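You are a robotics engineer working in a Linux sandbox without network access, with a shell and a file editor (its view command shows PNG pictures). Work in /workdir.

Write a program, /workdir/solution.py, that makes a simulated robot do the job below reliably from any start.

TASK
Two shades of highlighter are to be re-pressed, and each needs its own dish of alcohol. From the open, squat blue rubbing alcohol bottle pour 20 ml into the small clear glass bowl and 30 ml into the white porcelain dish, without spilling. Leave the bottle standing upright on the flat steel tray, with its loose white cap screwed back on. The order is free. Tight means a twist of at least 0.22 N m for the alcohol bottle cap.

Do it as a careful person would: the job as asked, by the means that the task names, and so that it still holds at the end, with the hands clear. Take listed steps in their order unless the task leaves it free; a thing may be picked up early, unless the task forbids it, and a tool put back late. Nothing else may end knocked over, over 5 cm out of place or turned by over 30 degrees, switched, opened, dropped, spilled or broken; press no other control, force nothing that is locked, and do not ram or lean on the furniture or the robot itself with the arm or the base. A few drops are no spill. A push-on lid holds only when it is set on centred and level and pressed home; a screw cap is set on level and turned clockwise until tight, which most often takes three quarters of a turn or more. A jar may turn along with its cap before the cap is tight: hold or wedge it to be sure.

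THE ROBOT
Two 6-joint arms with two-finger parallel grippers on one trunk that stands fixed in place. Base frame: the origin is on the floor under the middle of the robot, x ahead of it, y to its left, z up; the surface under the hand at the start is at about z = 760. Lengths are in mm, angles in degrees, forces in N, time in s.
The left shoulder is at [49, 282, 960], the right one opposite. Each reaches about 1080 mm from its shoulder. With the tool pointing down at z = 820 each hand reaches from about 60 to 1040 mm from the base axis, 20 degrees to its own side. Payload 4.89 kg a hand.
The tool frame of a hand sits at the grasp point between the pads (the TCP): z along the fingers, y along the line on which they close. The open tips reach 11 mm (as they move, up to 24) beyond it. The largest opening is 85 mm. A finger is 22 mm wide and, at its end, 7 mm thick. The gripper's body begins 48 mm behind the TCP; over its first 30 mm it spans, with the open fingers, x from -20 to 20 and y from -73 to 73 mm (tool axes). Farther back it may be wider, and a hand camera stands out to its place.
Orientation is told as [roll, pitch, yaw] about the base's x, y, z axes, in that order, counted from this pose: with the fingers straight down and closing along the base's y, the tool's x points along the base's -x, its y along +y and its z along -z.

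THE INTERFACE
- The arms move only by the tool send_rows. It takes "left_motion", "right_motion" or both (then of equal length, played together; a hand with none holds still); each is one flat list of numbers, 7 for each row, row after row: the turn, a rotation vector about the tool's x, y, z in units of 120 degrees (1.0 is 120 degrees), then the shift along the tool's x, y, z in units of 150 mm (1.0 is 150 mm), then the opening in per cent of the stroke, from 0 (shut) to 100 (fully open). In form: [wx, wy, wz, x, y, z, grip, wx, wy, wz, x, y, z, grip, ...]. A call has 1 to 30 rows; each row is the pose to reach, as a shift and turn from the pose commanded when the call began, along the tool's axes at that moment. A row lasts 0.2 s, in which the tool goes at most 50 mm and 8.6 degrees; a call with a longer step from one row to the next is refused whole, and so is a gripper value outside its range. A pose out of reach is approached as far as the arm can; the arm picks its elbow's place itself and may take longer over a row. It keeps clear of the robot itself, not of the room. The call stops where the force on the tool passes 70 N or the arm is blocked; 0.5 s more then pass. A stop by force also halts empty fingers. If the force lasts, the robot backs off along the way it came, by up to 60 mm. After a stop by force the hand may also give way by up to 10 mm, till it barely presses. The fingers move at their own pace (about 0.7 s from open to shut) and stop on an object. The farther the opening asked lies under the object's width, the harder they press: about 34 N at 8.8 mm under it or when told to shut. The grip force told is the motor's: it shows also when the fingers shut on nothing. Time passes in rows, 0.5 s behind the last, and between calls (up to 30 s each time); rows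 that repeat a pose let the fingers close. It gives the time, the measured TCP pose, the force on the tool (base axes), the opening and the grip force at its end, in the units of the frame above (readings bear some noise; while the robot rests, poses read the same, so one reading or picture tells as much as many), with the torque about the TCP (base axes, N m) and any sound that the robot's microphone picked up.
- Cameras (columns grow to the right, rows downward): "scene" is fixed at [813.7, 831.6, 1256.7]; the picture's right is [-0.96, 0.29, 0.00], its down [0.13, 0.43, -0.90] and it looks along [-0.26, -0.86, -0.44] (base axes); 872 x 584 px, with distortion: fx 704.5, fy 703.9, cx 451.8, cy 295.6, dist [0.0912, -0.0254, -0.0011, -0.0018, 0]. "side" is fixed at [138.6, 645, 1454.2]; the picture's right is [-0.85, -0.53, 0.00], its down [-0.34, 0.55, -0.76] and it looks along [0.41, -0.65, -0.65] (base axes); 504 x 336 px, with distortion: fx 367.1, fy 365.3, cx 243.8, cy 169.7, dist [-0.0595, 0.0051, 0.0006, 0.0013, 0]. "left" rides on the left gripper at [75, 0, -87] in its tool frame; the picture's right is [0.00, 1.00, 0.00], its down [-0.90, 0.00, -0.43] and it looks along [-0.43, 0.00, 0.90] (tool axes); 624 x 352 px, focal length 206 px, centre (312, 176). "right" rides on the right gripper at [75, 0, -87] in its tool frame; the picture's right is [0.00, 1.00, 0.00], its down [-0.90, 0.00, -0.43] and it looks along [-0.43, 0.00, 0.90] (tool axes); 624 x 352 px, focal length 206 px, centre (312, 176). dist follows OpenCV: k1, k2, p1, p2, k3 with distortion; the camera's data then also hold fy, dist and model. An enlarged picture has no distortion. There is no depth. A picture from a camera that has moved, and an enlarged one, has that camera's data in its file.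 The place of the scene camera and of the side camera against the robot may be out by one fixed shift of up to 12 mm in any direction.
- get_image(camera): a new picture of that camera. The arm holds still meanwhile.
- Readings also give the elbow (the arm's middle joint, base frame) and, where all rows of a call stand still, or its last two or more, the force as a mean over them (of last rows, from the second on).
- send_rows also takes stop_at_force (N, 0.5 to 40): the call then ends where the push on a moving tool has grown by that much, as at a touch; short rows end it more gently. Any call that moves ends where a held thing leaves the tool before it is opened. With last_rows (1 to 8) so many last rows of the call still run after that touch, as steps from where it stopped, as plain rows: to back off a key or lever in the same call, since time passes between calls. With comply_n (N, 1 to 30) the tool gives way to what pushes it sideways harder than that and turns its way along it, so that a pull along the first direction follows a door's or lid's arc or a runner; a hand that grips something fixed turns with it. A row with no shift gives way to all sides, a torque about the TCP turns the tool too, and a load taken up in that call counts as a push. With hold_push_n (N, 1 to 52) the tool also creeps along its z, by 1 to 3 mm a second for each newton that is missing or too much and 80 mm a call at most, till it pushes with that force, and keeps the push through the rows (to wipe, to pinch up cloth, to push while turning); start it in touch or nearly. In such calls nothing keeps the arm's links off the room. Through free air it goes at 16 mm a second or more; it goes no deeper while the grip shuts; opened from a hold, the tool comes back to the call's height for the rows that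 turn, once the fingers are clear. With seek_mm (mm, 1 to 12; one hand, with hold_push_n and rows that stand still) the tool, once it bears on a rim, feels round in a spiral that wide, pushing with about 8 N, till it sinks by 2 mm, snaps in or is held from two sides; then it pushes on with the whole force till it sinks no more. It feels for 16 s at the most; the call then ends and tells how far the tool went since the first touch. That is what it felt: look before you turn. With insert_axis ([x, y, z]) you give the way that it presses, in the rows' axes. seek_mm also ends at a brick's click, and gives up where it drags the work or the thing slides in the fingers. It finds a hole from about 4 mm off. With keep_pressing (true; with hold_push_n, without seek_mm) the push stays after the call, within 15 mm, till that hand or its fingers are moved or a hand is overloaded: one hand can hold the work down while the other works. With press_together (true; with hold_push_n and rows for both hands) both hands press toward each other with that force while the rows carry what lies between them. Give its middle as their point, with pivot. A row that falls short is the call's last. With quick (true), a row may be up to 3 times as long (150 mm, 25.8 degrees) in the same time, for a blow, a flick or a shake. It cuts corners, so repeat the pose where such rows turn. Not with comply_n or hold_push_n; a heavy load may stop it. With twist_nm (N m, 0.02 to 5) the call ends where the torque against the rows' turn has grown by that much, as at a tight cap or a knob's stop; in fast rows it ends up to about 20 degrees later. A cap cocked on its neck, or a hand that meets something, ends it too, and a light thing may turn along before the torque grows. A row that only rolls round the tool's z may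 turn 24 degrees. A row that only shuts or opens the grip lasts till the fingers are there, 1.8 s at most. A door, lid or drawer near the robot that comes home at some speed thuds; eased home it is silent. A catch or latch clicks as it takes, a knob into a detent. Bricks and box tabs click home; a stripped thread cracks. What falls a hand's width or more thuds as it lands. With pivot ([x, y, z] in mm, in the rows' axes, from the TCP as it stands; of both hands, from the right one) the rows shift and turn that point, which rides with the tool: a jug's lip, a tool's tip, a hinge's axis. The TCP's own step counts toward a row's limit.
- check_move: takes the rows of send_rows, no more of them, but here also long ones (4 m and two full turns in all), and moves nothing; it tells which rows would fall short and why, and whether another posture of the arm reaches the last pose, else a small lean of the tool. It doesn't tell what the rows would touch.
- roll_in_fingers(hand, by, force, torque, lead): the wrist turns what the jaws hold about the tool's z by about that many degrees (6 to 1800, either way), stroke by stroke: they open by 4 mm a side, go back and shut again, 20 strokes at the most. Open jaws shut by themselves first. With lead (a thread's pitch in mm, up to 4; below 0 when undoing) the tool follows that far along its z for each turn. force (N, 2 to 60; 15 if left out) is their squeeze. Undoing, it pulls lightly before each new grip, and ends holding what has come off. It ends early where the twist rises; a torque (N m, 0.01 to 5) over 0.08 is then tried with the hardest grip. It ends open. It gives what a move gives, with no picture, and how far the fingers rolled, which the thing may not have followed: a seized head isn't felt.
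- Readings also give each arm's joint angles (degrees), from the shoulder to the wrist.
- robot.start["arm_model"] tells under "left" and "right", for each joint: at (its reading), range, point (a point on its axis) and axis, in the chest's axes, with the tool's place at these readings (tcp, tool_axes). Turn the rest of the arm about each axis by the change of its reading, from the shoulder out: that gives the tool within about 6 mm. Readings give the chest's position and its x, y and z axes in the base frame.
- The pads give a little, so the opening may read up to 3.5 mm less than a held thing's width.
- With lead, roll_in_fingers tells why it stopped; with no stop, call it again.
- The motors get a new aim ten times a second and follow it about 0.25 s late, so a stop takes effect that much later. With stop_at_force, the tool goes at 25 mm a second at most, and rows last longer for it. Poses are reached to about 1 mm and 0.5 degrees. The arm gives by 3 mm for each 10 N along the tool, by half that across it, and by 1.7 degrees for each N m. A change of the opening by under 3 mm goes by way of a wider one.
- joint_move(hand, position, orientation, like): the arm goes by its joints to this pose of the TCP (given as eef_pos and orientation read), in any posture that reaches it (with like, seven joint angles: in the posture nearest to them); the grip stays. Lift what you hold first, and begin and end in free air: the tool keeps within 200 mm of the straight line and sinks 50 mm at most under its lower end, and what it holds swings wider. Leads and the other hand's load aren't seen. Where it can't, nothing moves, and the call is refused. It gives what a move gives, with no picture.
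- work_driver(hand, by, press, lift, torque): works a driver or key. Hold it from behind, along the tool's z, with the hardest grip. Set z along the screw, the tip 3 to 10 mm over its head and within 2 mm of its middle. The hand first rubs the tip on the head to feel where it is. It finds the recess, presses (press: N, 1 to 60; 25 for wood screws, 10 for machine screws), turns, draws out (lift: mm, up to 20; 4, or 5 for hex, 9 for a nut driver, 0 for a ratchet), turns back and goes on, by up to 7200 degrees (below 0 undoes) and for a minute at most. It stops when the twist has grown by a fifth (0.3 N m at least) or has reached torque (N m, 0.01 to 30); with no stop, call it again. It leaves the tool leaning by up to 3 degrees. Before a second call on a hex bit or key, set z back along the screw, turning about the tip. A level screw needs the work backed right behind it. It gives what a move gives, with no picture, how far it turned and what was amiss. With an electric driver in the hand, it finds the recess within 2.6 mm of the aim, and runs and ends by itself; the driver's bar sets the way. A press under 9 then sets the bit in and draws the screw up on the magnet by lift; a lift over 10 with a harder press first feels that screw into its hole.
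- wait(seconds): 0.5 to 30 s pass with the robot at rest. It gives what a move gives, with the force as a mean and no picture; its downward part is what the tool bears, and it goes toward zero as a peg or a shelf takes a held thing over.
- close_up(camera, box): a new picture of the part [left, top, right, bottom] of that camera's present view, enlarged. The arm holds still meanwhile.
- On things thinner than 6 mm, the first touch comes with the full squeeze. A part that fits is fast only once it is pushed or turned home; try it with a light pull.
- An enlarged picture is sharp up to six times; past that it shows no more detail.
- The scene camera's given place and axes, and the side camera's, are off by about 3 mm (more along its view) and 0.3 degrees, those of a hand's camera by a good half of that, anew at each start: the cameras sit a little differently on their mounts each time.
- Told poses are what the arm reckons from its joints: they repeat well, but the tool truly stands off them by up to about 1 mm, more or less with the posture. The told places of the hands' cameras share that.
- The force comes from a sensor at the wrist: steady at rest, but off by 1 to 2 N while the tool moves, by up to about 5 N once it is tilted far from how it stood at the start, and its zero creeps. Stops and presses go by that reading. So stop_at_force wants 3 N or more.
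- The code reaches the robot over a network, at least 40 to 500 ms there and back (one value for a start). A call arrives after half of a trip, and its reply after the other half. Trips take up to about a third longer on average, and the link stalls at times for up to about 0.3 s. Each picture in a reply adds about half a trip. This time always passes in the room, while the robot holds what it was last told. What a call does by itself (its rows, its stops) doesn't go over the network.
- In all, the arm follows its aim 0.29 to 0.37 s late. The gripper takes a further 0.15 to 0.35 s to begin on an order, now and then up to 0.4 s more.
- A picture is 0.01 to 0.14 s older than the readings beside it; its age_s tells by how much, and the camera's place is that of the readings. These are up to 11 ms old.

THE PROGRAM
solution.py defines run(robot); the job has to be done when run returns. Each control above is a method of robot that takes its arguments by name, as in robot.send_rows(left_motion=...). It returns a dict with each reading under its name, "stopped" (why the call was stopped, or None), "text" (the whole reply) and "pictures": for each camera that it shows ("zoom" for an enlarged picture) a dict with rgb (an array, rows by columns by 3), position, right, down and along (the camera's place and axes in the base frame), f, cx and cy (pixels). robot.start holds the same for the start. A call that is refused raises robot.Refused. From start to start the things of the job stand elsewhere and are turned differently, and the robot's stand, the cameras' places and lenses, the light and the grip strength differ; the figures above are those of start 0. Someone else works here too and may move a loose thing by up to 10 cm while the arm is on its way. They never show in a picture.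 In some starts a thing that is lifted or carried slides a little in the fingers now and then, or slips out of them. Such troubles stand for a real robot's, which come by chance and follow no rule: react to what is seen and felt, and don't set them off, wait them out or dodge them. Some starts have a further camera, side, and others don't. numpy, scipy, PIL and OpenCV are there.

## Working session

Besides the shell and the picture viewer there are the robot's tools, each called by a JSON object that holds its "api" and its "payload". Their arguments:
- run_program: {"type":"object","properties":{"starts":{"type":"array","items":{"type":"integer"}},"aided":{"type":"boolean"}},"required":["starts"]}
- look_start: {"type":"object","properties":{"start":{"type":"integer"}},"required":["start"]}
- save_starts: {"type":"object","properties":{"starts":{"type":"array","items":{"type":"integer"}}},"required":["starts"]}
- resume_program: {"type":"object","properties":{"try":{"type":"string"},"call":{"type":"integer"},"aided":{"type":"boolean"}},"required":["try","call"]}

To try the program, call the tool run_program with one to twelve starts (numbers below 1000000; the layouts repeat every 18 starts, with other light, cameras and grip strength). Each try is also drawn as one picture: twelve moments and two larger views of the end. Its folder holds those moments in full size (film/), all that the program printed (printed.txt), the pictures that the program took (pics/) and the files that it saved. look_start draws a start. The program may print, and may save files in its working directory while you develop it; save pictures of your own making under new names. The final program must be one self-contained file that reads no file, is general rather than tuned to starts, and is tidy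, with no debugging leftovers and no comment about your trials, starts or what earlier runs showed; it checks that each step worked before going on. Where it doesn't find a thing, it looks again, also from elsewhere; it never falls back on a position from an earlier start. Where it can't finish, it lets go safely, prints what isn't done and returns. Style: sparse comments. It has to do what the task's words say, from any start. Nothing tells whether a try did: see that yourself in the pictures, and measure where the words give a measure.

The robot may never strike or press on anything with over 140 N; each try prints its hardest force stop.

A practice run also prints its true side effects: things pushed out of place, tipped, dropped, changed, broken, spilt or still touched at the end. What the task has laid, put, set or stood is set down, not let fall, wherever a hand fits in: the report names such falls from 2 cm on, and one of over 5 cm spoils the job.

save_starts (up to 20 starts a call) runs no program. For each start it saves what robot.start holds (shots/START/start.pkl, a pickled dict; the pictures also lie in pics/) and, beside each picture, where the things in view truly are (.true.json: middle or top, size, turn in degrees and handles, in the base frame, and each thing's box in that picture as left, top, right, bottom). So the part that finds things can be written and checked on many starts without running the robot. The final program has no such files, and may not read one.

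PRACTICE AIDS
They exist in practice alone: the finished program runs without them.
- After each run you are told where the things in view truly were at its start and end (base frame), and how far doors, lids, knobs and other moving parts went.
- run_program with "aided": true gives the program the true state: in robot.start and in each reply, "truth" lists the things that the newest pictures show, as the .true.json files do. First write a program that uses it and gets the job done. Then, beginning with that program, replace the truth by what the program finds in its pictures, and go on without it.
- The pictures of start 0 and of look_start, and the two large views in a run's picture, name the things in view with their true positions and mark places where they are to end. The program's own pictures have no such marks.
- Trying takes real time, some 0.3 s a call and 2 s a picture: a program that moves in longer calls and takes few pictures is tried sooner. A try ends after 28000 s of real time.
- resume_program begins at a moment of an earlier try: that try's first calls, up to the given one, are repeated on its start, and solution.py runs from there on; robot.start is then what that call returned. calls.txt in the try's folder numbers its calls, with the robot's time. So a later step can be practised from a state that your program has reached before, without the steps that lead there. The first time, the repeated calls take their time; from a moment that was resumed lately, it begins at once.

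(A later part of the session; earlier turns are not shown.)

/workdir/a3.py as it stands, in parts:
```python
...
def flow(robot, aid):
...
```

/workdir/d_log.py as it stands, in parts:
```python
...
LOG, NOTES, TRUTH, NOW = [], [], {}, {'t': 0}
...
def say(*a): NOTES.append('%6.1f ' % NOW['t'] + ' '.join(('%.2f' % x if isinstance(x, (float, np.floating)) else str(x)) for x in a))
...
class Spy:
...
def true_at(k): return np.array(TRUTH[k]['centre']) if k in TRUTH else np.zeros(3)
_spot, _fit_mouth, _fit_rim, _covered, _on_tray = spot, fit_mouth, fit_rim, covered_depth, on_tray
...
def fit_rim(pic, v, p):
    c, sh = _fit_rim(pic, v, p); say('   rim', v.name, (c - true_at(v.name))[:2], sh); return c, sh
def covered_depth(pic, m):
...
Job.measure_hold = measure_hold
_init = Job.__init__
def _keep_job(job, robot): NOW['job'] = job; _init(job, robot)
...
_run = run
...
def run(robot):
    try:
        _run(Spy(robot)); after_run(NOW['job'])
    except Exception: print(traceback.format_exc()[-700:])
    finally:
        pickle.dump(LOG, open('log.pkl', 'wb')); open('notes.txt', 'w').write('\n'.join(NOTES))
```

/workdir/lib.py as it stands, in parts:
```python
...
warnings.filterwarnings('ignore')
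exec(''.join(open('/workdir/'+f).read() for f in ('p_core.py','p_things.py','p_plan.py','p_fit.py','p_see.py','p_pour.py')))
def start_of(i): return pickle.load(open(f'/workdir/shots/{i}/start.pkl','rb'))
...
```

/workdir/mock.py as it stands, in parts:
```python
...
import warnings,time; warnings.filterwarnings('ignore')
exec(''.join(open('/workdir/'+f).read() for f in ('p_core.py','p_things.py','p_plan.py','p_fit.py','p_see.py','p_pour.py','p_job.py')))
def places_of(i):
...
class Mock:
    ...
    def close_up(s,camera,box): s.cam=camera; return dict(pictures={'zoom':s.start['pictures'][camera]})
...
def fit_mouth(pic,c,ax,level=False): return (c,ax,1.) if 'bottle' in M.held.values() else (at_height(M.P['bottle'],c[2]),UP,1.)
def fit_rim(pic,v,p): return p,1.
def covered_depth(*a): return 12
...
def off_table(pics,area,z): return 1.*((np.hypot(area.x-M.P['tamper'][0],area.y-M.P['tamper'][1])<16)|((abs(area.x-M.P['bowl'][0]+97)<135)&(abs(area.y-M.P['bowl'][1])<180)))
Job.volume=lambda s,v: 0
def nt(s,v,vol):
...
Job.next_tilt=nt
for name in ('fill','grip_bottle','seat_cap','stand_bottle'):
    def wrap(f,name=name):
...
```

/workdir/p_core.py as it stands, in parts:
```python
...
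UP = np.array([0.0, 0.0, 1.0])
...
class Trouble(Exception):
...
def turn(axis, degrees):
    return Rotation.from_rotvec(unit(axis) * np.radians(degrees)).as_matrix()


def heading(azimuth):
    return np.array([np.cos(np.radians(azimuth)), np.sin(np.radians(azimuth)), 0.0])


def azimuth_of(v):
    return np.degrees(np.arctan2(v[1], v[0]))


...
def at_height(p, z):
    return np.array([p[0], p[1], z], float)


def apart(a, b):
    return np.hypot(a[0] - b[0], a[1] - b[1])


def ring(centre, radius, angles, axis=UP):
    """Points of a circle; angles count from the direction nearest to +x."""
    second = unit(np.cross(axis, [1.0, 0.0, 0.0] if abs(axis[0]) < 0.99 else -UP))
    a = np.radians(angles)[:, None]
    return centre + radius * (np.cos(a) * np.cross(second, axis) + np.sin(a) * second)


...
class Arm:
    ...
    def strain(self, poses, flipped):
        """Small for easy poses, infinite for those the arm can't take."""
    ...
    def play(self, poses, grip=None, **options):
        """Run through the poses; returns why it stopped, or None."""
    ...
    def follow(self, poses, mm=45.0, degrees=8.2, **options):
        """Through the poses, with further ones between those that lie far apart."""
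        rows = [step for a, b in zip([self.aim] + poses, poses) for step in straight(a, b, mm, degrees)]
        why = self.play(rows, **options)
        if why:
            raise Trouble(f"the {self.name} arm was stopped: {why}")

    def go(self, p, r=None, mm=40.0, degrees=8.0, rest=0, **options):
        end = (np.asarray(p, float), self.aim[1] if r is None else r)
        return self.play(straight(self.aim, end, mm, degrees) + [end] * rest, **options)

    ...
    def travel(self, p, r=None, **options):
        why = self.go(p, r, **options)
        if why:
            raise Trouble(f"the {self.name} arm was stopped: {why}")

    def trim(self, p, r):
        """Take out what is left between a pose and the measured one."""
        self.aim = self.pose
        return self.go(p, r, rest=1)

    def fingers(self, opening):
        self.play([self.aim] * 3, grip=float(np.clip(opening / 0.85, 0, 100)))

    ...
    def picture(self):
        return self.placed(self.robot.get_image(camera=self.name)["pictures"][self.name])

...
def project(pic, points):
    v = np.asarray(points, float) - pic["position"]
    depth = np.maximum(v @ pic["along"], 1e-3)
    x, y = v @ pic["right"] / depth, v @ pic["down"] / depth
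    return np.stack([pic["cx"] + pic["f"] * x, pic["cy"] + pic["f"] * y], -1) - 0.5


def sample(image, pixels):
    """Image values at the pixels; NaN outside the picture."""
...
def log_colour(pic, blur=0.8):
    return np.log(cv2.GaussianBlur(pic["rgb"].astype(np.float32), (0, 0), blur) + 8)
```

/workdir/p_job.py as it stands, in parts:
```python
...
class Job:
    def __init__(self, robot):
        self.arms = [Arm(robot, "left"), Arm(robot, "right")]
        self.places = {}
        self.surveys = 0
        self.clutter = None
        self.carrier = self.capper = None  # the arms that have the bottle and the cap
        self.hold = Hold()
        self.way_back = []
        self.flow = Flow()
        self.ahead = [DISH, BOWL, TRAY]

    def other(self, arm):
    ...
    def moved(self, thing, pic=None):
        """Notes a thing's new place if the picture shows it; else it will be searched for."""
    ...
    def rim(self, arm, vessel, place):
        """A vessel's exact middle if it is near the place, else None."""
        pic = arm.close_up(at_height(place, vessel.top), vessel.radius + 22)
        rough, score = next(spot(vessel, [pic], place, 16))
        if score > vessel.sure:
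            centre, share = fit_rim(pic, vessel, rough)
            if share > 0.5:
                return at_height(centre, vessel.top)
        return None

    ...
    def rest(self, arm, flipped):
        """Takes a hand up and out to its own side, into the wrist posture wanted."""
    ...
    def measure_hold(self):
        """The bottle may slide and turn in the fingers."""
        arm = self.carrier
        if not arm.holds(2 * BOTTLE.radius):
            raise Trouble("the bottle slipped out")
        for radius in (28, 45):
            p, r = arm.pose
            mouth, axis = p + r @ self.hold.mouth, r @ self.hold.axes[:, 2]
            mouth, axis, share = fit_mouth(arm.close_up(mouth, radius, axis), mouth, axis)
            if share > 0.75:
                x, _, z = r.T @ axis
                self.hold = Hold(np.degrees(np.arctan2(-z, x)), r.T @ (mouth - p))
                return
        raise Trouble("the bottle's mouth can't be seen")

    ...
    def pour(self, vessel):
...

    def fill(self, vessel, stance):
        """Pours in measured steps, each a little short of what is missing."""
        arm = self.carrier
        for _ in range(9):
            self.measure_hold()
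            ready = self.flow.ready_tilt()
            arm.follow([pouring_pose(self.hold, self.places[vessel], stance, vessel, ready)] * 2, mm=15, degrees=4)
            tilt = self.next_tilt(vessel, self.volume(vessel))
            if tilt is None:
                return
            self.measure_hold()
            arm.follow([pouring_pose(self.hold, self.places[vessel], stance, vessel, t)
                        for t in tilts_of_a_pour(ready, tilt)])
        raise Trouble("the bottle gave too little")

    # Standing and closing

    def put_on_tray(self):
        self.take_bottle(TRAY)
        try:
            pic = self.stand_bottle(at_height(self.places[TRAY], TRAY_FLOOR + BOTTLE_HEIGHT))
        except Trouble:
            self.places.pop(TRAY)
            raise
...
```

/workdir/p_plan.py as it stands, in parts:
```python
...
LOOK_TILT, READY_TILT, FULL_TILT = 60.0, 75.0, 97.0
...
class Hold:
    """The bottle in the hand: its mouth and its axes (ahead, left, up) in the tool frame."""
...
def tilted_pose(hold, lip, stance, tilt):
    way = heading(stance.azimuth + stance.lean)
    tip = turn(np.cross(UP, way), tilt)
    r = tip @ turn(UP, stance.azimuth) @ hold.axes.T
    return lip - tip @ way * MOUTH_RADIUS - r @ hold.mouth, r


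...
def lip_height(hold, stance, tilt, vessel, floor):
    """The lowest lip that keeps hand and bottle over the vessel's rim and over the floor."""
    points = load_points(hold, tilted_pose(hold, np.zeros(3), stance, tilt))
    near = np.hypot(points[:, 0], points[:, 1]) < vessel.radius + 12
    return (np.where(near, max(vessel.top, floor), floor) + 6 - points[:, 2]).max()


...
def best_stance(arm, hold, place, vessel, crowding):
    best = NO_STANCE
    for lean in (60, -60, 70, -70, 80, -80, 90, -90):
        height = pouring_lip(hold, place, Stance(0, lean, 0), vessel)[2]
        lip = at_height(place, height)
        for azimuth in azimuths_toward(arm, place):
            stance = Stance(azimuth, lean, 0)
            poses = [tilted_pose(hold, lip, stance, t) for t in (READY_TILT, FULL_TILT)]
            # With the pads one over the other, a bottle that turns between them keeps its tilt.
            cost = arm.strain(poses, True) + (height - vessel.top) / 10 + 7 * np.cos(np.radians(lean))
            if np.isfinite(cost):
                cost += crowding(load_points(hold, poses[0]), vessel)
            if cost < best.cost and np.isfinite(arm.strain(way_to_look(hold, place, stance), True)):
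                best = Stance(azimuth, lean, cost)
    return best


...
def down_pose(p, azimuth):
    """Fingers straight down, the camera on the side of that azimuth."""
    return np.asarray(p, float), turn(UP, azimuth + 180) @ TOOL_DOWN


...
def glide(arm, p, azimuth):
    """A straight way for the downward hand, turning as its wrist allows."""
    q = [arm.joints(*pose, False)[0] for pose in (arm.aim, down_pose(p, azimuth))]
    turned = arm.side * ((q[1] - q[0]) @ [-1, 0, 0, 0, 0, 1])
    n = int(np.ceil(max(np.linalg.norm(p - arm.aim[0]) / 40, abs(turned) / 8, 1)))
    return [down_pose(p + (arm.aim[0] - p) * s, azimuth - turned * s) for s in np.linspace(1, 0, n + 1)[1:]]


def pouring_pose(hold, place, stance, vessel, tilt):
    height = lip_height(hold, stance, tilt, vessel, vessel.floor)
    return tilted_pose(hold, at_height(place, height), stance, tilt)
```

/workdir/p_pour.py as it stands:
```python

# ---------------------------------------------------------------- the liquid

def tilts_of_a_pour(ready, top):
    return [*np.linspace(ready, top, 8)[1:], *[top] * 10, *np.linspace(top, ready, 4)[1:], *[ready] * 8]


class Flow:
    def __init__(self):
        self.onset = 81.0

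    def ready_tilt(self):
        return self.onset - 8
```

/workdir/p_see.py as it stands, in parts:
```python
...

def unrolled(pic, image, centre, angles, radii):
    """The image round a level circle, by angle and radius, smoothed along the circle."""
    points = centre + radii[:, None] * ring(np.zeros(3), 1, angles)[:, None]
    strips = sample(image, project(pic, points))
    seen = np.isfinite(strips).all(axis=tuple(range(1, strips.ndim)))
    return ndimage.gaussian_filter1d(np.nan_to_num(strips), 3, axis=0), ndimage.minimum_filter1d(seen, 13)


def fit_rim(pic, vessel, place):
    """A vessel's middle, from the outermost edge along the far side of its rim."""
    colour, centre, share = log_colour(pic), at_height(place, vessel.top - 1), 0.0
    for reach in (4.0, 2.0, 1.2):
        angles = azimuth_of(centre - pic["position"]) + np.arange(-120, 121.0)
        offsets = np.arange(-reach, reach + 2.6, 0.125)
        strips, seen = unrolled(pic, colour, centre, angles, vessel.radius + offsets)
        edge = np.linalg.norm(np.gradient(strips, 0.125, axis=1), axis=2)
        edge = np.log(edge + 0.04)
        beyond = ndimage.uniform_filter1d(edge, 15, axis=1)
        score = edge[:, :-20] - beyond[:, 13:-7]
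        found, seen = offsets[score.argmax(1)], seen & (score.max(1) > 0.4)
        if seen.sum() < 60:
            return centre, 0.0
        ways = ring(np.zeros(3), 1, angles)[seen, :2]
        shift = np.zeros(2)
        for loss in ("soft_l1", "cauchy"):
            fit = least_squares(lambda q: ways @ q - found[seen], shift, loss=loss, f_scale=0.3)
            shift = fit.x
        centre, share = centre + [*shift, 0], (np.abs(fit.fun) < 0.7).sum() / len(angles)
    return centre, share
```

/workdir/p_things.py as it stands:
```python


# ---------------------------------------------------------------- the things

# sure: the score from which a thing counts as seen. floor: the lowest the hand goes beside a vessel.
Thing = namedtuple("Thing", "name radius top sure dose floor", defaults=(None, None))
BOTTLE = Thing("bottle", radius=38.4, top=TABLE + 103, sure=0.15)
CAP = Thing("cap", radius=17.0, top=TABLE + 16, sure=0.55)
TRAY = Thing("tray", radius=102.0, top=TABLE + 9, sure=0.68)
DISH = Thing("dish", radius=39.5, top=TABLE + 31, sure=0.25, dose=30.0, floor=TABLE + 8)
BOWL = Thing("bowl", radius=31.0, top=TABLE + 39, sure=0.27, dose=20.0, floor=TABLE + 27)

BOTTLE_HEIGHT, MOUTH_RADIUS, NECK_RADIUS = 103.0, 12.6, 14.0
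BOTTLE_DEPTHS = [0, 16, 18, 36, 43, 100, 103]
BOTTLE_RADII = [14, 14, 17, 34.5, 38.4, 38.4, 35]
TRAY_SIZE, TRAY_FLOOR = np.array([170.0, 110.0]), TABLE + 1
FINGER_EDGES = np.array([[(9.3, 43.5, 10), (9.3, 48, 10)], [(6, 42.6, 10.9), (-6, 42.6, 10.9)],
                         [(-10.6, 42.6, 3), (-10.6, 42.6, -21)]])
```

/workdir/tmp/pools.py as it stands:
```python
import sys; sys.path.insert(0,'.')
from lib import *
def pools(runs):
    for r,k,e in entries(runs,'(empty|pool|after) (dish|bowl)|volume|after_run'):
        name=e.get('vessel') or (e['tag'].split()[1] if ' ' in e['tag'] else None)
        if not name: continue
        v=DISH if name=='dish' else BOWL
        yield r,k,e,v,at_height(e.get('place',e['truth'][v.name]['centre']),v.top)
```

```bash
cd /workdir && python3 - <<'E'
s=open('p_see.py').read()
old=s[s.index("def unrolled"):]
new='''def fit_rim(pic, vessel, place):
    """A vessel's middle and apparent size from the far side of its rim, and the share that fits."""
    colour, centre, radius = log_colour(pic), at_height(place, vessel.top), vessel.radius
    angles = azimuth_of(centre - pic["position"]) + np.arange(-120, 121.0)
    ways = ring(np.zeros(3), 1, angles)
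    for reach in (4.0, 2.0, 1.2):
        offsets = np.arange(-reach, reach + 2.6, 0.125)
        strips = sample(colour, project(pic, centre - UP + (radius + offsets)[:, None] * ways[:, None]))
        seen = ndimage.minimum_filter1d(np.isfinite(strips).all((1, 2)), 13)
        strips = ndimage.gaussian_filter1d(np.nan_to_num(strips), 3, axis=0)
        edge = np.log(np.linalg.norm(np.gradient(strips, 0.125, axis=1), axis=2) + 0.04)
        outermost = edge[:, :-20] - ndimage.uniform_filter1d(edge, 15, axis=1)[:, 13:-7]
        seen &= outermost.max(1) > 0.4
        if seen.sum() < 60:
            return centre, 1.0, 0.0
        found, change = offsets[outermost.argmax(1)][seen], np.zeros(3)
        effects = np.c_[ways[seen, :2], np.full(seen.sum(), float(reach < 4))]
        for loss in ("soft_l1", "cauchy"):
            change = least_squares(lambda q: effects @ q - found, change, loss=loss, f_scale=0.3).x
        centre, radius = centre + [*change[:2], 0], radius + change[2]
    share = (np.abs(effects @ change - found) < 0.6).sum() / len(angles)
    return centre, radius / vessel.radius, share if abs(radius - vessel.radius) < 2.2 else 0.0
'''
s=s.replace(old,new); open('p_see.py','w').write(s)
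open('p_pour.py','w').write('''

# ---------------------------------------------------------------- the liquid

# The inside of the vessels: depths under the rim, and the radii there.
INSIDE = {DISH: ([1, 11, 12.7, 14.5, 16.7, 18.7, 20.7, 24, 26, 27],
                 [37.3, 34.6, 34.2, 33.5, 32.3, 31.2, 29.9, 26.8, 22, 14]),
          BOWL: ([1, 9, 11.5, 14, 16, 18, 20.5, 23, 26, 29, 30.5],
                 [26, 24.3, 23.8, 23.3, 22.7, 22, 20.8, 19.3, 16.7, 12, 6])}


def pool_volume(pic, vessel, centre, size):
    """The volume under the level at which the bluish pool meets the far wall."""
    depths = np.arange(INSIDE[vessel][0][-1], 2, -0.05)
    radii = np.interp(depths, *INSIDE[vessel])
    ways = ring(np.zeros(3), 1, azimuth_of(centre - pic["position"]) + np.arange(-80, 81, 2))[:, None]
    colour = log_colour(pic, 0.7)
    wall = centre + size * (radii[:, None] * ways - depths[:, None] * UP)
    inner, outer = [sample(colour[..., 2] - colour[..., 0], project(pic, wall + by * ways)) for by in (-0.45, 0.45)]
    step = np.sort(np.nan_to_num(inner - outer), 0)[16:56].mean(0)
    level = ndimage.gaussian_filter1d(step, 3).argmax()
    return np.pi * (radii[:level] ** 2).sum() * 0.05 / 1000 if step[level] > 0.03 else 0.0


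class Flow:
    """The tilt at which the bottle is about to run, learnt anew from each pour."""

    ML_PER_DEGREE = 5.6
    PROMPT = 0.78  # the part of the liquid over the lip that one pour lets out

    def __init__(self):
        self.onset = 82.0

    def ready_tilt(self):
        return self.onset - 8

    def tilts_for(self, volume):
        ready, top = self.ready_tilt(), self.onset + volume / (self.PROMPT * self.ML_PER_DEGREE)
        return [ready, *np.linspace(ready, top, 8), *[top] * 10, *np.linspace(top, ready, 4)[1:], *[ready] * 7]

    def learn(self, top, volume):
        self.onset = top - max(volume, 0) * (1 / self.PROMPT - 1) / self.ML_PER_DEGREE
''')
s=open('p_things.py').read().replace('radius=39.5','radius=40.1').replace('radius=31.0','radius=30.9'); open('p_things.py','w').write(s)
s=open('p_job.py').read()
old=s[s.index("    def fill(self"):s.index("    # Standing and closing")]
new='''    def volume(self, vessel):
        pic = self.carrier.close_up(self.places[vessel], vessel.radius + 7)
        centre, size, share = fit_rim(pic, vessel, self.places[vessel])
        if share < 0.5:
            raise self.moved(vessel, self.carrier.picture())
        return pool_volume(pic, vessel, centre, size)

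    def fill(self, vessel, stance):
        """Pours in measured steps, each a little short of what is missing."""
        def tip(tilts):
            self.measure_hold()
            poses = [pouring_pose(self.hold, self.places[vessel], stance, vessel, t) for t in tilts]
            self.carrier.follow(poses, mm=15, degrees=6)

        tip([self.flow.ready_tilt()] * 2)
        volume = self.volume(vessel)
        while (missing := vessel.dose - volume) > 0.035 * vessel.dose:
            step = min(missing, 0.6 * missing + 1.2, vessel.dose / 2)
            tilts = self.flow.tilts_for(step)
            if max(tilts) > FULL_TILT + 5 or self.meant[vessel] > volume + 1.3 * vessel.dose:
                raise Trouble(f"no more than {volume:.0f} ml can be seen in the {vessel.name}")
            tip(tilts)
            self.meant[vessel] += step
            before, volume = volume, self.volume(vessel)
            self.flow.learn(max(tilts), volume - before)
        if volume > 1.15 * vessel.dose:
            print(f"Not as asked: the {vessel.name} got about {volume:.0f} ml")

'''
s=s.replace(old,new)
s=s.replace("        self.flow = Flow()\n","        self.flow = Flow()\n        self.meant = {DISH: 0.0, BOWL: 0.0}\n")
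s=s.replace("""            centre, share = fit_rim(pic, vessel, rough)
            if share > 0.5:
                return at_height(centre, vessel.top)""","""            centre, _, share = fit_rim(pic, vessel, rough)
            if share > 0.5:
                return centre""")
s=s.replace("""                self.hold = Hold(np.degrees(np.arctan2(-z, x)), r.T @ (mouth - p))
                return""","""                seen = Hold(np.degrees(np.arctan2(-z, x)), r.T @ (mouth - p))
                if abs(seen.pitch - self.hold.pitch) > 0.7 or np.linalg.norm(seen.mouth - self.hold.mouth) > 0.8:
                    self.hold = seen
                return""")
open('p_job.py','w').write(s)
s=open('p_plan.py').read()
s=s.replace("for lean in (60, -60, 70, -70, 80, -80, 90, -90):","for lean in (70, -70, 60, -60, 80, -80):")
s=s.replace("""            # With the pads one over the other, a bottle that turns between them keeps its tilt.
            cost = arm.strain(poses, True) + (height - vessel.top) / 10 + 7 * np.cos(np.radians(lean))""","""            cost = arm.strain(poses, True) + abs(abs(lean) - 70) / 5""")
s=s.replace("""    height = lip_height(hold, stance, tilt, vessel, vessel.floor)
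    return tilted_pose(hold, at_height(place, height), stance, tilt)""","""    \"\"\"The lip stays short of the middle, since the stream falls ahead of it.\"\"\"
    lip = at_height(place, lip_height(hold, stance, tilt, vessel, vessel.floor))
    return tilted_pose(hold, lip - 5 * heading(stance.azimuth + stance.lean), stance, tilt)""")
open('p_plan.py','w').write(s)
s=open('mock.py').read()
s=s.replace("def fit_rim(pic,v,p): return p,1.","def fit_rim(pic,v,p): return p,1.,1.")
old=s[s.index("Job.volume=lambda"):s.index("for name in ('fill'")]
s=s.replace(old,"Job.volume=lambda s,v: s.meant[v]\n"); open('mock.py','w').write(s)
E
cat > tmp/t26.py <<'E'
import sys; sys.path.insert(0,'.'); sys.path.insert(0,'tmp')
from pools import *
import lib,inspect
src=open('p_pour.py').read(); src=src[src.index('def pool_volume'):src.index('class Flow')].replace('    return np.pi','    return depths[level],step[level],np.pi'); exec(src)
for r,k,e,v,P in pools(sys.argv[1:]):
    c,size,sh=fit_rim(e['pic'],v,P); d,st,V=pool_volume(e['pic'],v,c,size)
    print(f"{r[2:]:10} {k:2} {v.name} size {size:.3f} share {sh:.2f} z {v.top-760-d:.2f} step {st:.3f} V {V:.1f}",'%.1f'%e['tops'][-1][1] if e.get('tops') else '',end=' | ' if k%2 else '\n')
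E
python3 tmp/t26.py 012_start1 012_start14 014_start38 014_start44; echo; python3 mock.py 2>&1 | cut -c1-220
```

```text
2_start1   15 dish size 0.997 share 0.98 z 5.95 step 0.003 V 0.0  | 2_start1   16 dish size 0.997 share 1.00 z 14.25 step 0.078 V 25.1 
2_start1   17 dish size 0.998 share 1.00 z 18.60 step 0.076 V 40.3  | 2_start1   19 dish size 1.007 share 1.00 z 18.05 step 0.045 V 38.3  | 2_start1   23 bowl size 1.000 share 0.96 z 35.40 step 0.010 V 0.0  | 2_start1   24 bowl size 0.997 share 0.97 z 21.10 step 0.078 V 12.3 
2_start1   25 bowl size 0.995 share 0.98 z 26.80 step 0.079 V 21.7  | 2_start1   27 bowl size 1.008 share 0.76 z 33.60 step 0.052 V 34.4  | 2_start14  14 dish size 0.998 share 0.90 z 7.05 step 0.004 V 0.0 
2_start14  15 dish size 0.997 share 0.91 z 12.95 step 0.074 V 20.9  | 2_start14  16 dish size 0.998 share 0.91 z 17.10 step 0.068 V 34.9 
2_start14  18 dish size 1.011 share 1.00 z 16.45 step 0.042 V 32.6 
2_start14  22 bowl size 0.998 share 0.91 z 35.20 step 0.009 V 0.0 
2_start14  23 bowl size 0.994 share 0.87 z 22.95 step 0.080 V 15.2  | 2_start14  24 bowl size 0.994 share 0.89 z 29.75 step 0.105 V 27.0 
2_start14  26 bowl size 0.997 share 0.67 z 28.85 step 0.048 V 25.4 
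4_start38  14 dish size 1.002 share 0.83 z 7.70 step 0.002 V 0.0 
4_start38  17 dish size 1.002 share 0.85 z 11.15 step 0.091 V 15.5 85.6 | 4_start38  20 dish size 1.004 share 0.93 z 14.30 step 0.089 V 25.3 86.9
4_start38  23 dish size 1.005 share 0.88 z 17.15 step 0.079 V 35.0 88.4 | 4_start38  26 dish size 1.003 share 0.92 z 19.50 step 0.081 V 43.7 89.9
4_start38  30 bowl size 1.003 share 0.93 z 28.60 step 0.005 V 0.0 89.9
4_start38  33 bowl size 0.998 share 0.95 z 18.55 step 0.091 V 8.6 91.4 | 4_start38  36 bowl size 0.998 share 0.97 z 23.15 step 0.089 V 15.5 92.6
4_start38  39 bowl size 0.994 share 0.94 z 27.65 step 0.107 V 23.2 94.4 | 4_start38  54 dish size 0.999 share 1.00 z 19.75 step 0.119 V 44.6 94.4
4_start44  24 dish size 1.001 share 0.86 z 6.60 step 0.002 V 0.0 
4_start44  27 dish size 1.002 share 0.82 z 10.40 step 0.083 V 13.4 85.5 | 4_start44  30 dish size 1.002 share 0.83 z 12.45 step 0.080 V 19.4 85.9
4_start44  33 dish size 1.001 share 0.86 z 14.70 step 0.077 V 26.6 87.1 | 4_start44  36 dish size 1.005 share 0.85 z 16.80 step 0.071 V 33.8 87.9
4_start44  40 bowl size 1.007 share 0.89 z 25.60 step 0.007 V 0.0 87.9
4_start44  43 bowl size 0.999 share 0.90 z 19.30 step 0.081 V 9.6 90.0 | 4_start44  46 bowl size 1.000 share 0.95 z 25.25 step 0.091 V 19.0 91.7
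4_start44  49 bowl size 0.996 share 0.98 z 29.65 step 0.137 V 26.8 93.0 | 
0 grip:l-29 dish:l-17/70/0.1 bowl:l-39/-70/4.2 stand grip:r55 cap:l235 t=251 gap 210@209 cpu 1 
1 grip:l-12 dish:l-70/-70/1.5 bowl:l-41/-70/4.3 stand grip:r61 cap:l241 t=252 gap 210@201 cpu 1 
2 grip:l-22 dish:l-76/-70/0.2 bowl:l-41/-70/4.3 stand grip:r65 cap:l245 t=252 gap 210@210 cpu 1 
3 grip:l-27 dish:l-11/70/0.1 bowl:l-41/-70/4.3 stand grip:r44 cap:l224 t=252 gap 210@202 cpu 1 
4 grip:l-39 dish:l-18/70/0.1 bowl:l-45/-70/4.2 stand grip:r49 cap:l49 t=252 gap 210@201 cpu 1 
5 grip:l-24 dish:l-27/70/0.1 bowl:l13/70/4.1 stand grip:r54 cap:l234 t=254 gap 210@204 cpu 1 
6 grip:l-21 dish:l-23/70/0.1 bowl:l-49/-70/4.2 stand grip:r61 cap:l241 t=253 gap 210@203 cpu 1 
7 grip:r41 dish:r-26/-70/0.7 bowl:r57/70/4.3 stand grip:r67 cap:l247 t=249 gap 210@205 cpu 1 
8 grip:r15 dish:r14/70/0.1 bowl:r51/70/4.3 stand grip:r38 cap:l38 t=248 gap 210@198 cpu 1 
9 grip:l-25 dish:l-91/-70/0.6 bowl:l13/70/4.1 stand grip:r24 cap:l24 t=265 gap 180@222 cpu 1 
10 grip:r18 dish:r15/70/0.1 bowl:r53/70/4.4 stand grip:r58 cap:l238 t=250 gap 210@199 cpu 1 
11 grip:l-19 dish:l1/70/0.1 bowl:l-38/-70/4.2 stand grip:r50 cap:l230 t=250 gap 210@209 cpu 1 
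12 grip:r37 dish:r17/70/0.1 bowl:r48/70/4.9 stand grip:r53 cap:l233 t=249 gap 210@202 cpu 1 
13 grip:r-24 dish:r16/70/0.1 bowl:r52/70/4.2 stand grip:r51 cap:l51 t=243 gap 210@214 cpu 1 
14 grip:r17 dish:r28/70/0.1 bowl:r32/80/7.8 stand grip:r32 cap:l212 t=242 gap 210@193 cpu 1 
15 grip:l-31 dish:l-84/-70/0.3 bowl:l-44/-70/4.3 stand grip:r66 cap:l246 t=254 gap 210@203 cpu 1 
16 grip:l-29 dish:l-77/-70/0.6 bowl:l-41/-70/4.3 stand grip:r65 cap:l245 t=252 gap 210@200 cpu 1 
17 grip:r22 dish:r-53/-70/0.6 bowl:r59/70/4.2 stand grip:r62 cap:l242 t=250 gap 210@203 cpu 1 
```

```bash
cd /workdir && cat > d_cal.py <<'E'


def after_run(job):
    v = DISH if int(abs(job.arms[0].robot.start['left_eef_pos'][0] * 10)) % 2 else BOWL
    p = true_at(v.name); print('dump', v.name)
    arm = min(job.arms, key=lambda a: apart(a.base, p)); job.rest(arm, False)
    az = azimuth_of(p - arm.base) + 180
    near = at_height(arm.base + min(apart(p, arm.base), 700) * heading(az + 180), 1000)
    arm.follow(glide(arm, near, az) + [down_pose(at_height(p, 890) + 10 * heading(az), az)] * 2, grip=100)
    arm.close_up(at_height(p, v.top), v.radius + 7); LOG[-1].update(vessel=v.name, place=at_height(p, v.top)); p = true_at(v.name)
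    arm.travel(at_height(p, 830)); arm.trim(*down_pose(at_height(p, 830), az)); arm.go(at_height(p, v.top - 3), mm=8, stop_at_force=10, rest=1); arm.fingers(0)
    arm.travel(at_height(p, 890), mm=15); arm.travel(near, mm=20)
    pan = arm.side * -25; q = at_height(arm.base + 680 * heading(pan), 1000); arm.follow(glide(arm, q, pan + 180), mm=25)
    r = arm.aim[1]; arm.play([(q, turn(heading(pan + 90), -a) @ r) for a in range(5, 121, 5)]); arm.play([arm.aim] * 15)
    arm.close_up(q, 45, arm.aim[1][:, 2])
E
python3 - <<'E'
s=open('d_log.py').read()
s=s.replace("""    c, sh = _fit_rim(pic, v, p); say('   rim', v.name, (c - true_at(v.name))[:2], sh); return c, sh""","""    c, size, sh = _fit_rim(pic, v, p); say('   rim', v.name, (c - true_at(v.name))[:2], '%.3f' % size, sh); return c, size, sh""")
s=s.replace("_init = Job.__init__","""_volume, _learn = Job.volume, Flow.learn
def volume(job, v):
    try: V = _volume(job, v)
    finally: LOG[-1].update(vessel=v.name, place=job.places.get(v))
    say('#%d' % (len(LOG) - 1), 'VOLUME', v.name, V); NOW.setdefault('ml', []).append('%.1f' % V); return V
def learn(flow, top, ml):
    say('   TOP', top, 'onset', flow.onset, 'meant', (top - flow.onset) * flow.PROMPT * flow.ML_PER_DEGREE, 'got', ml); _learn(flow, top, ml)
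Job.volume, Flow.learn = volume, learn
_init = Job.__init__""")
s=s.replace("_run(Spy(robot)); after_run","_run(Spy(robot)); print(*NOW.get('ml', [])); after_run")
open('d_log.py','w').write(s)
E
./mk.sh p_core.py p_things.py p_plan.py p_fit.py p_see.py p_pour.py p_job.py d_log.py d_cal.py
```

```text
1329 solution.py
```

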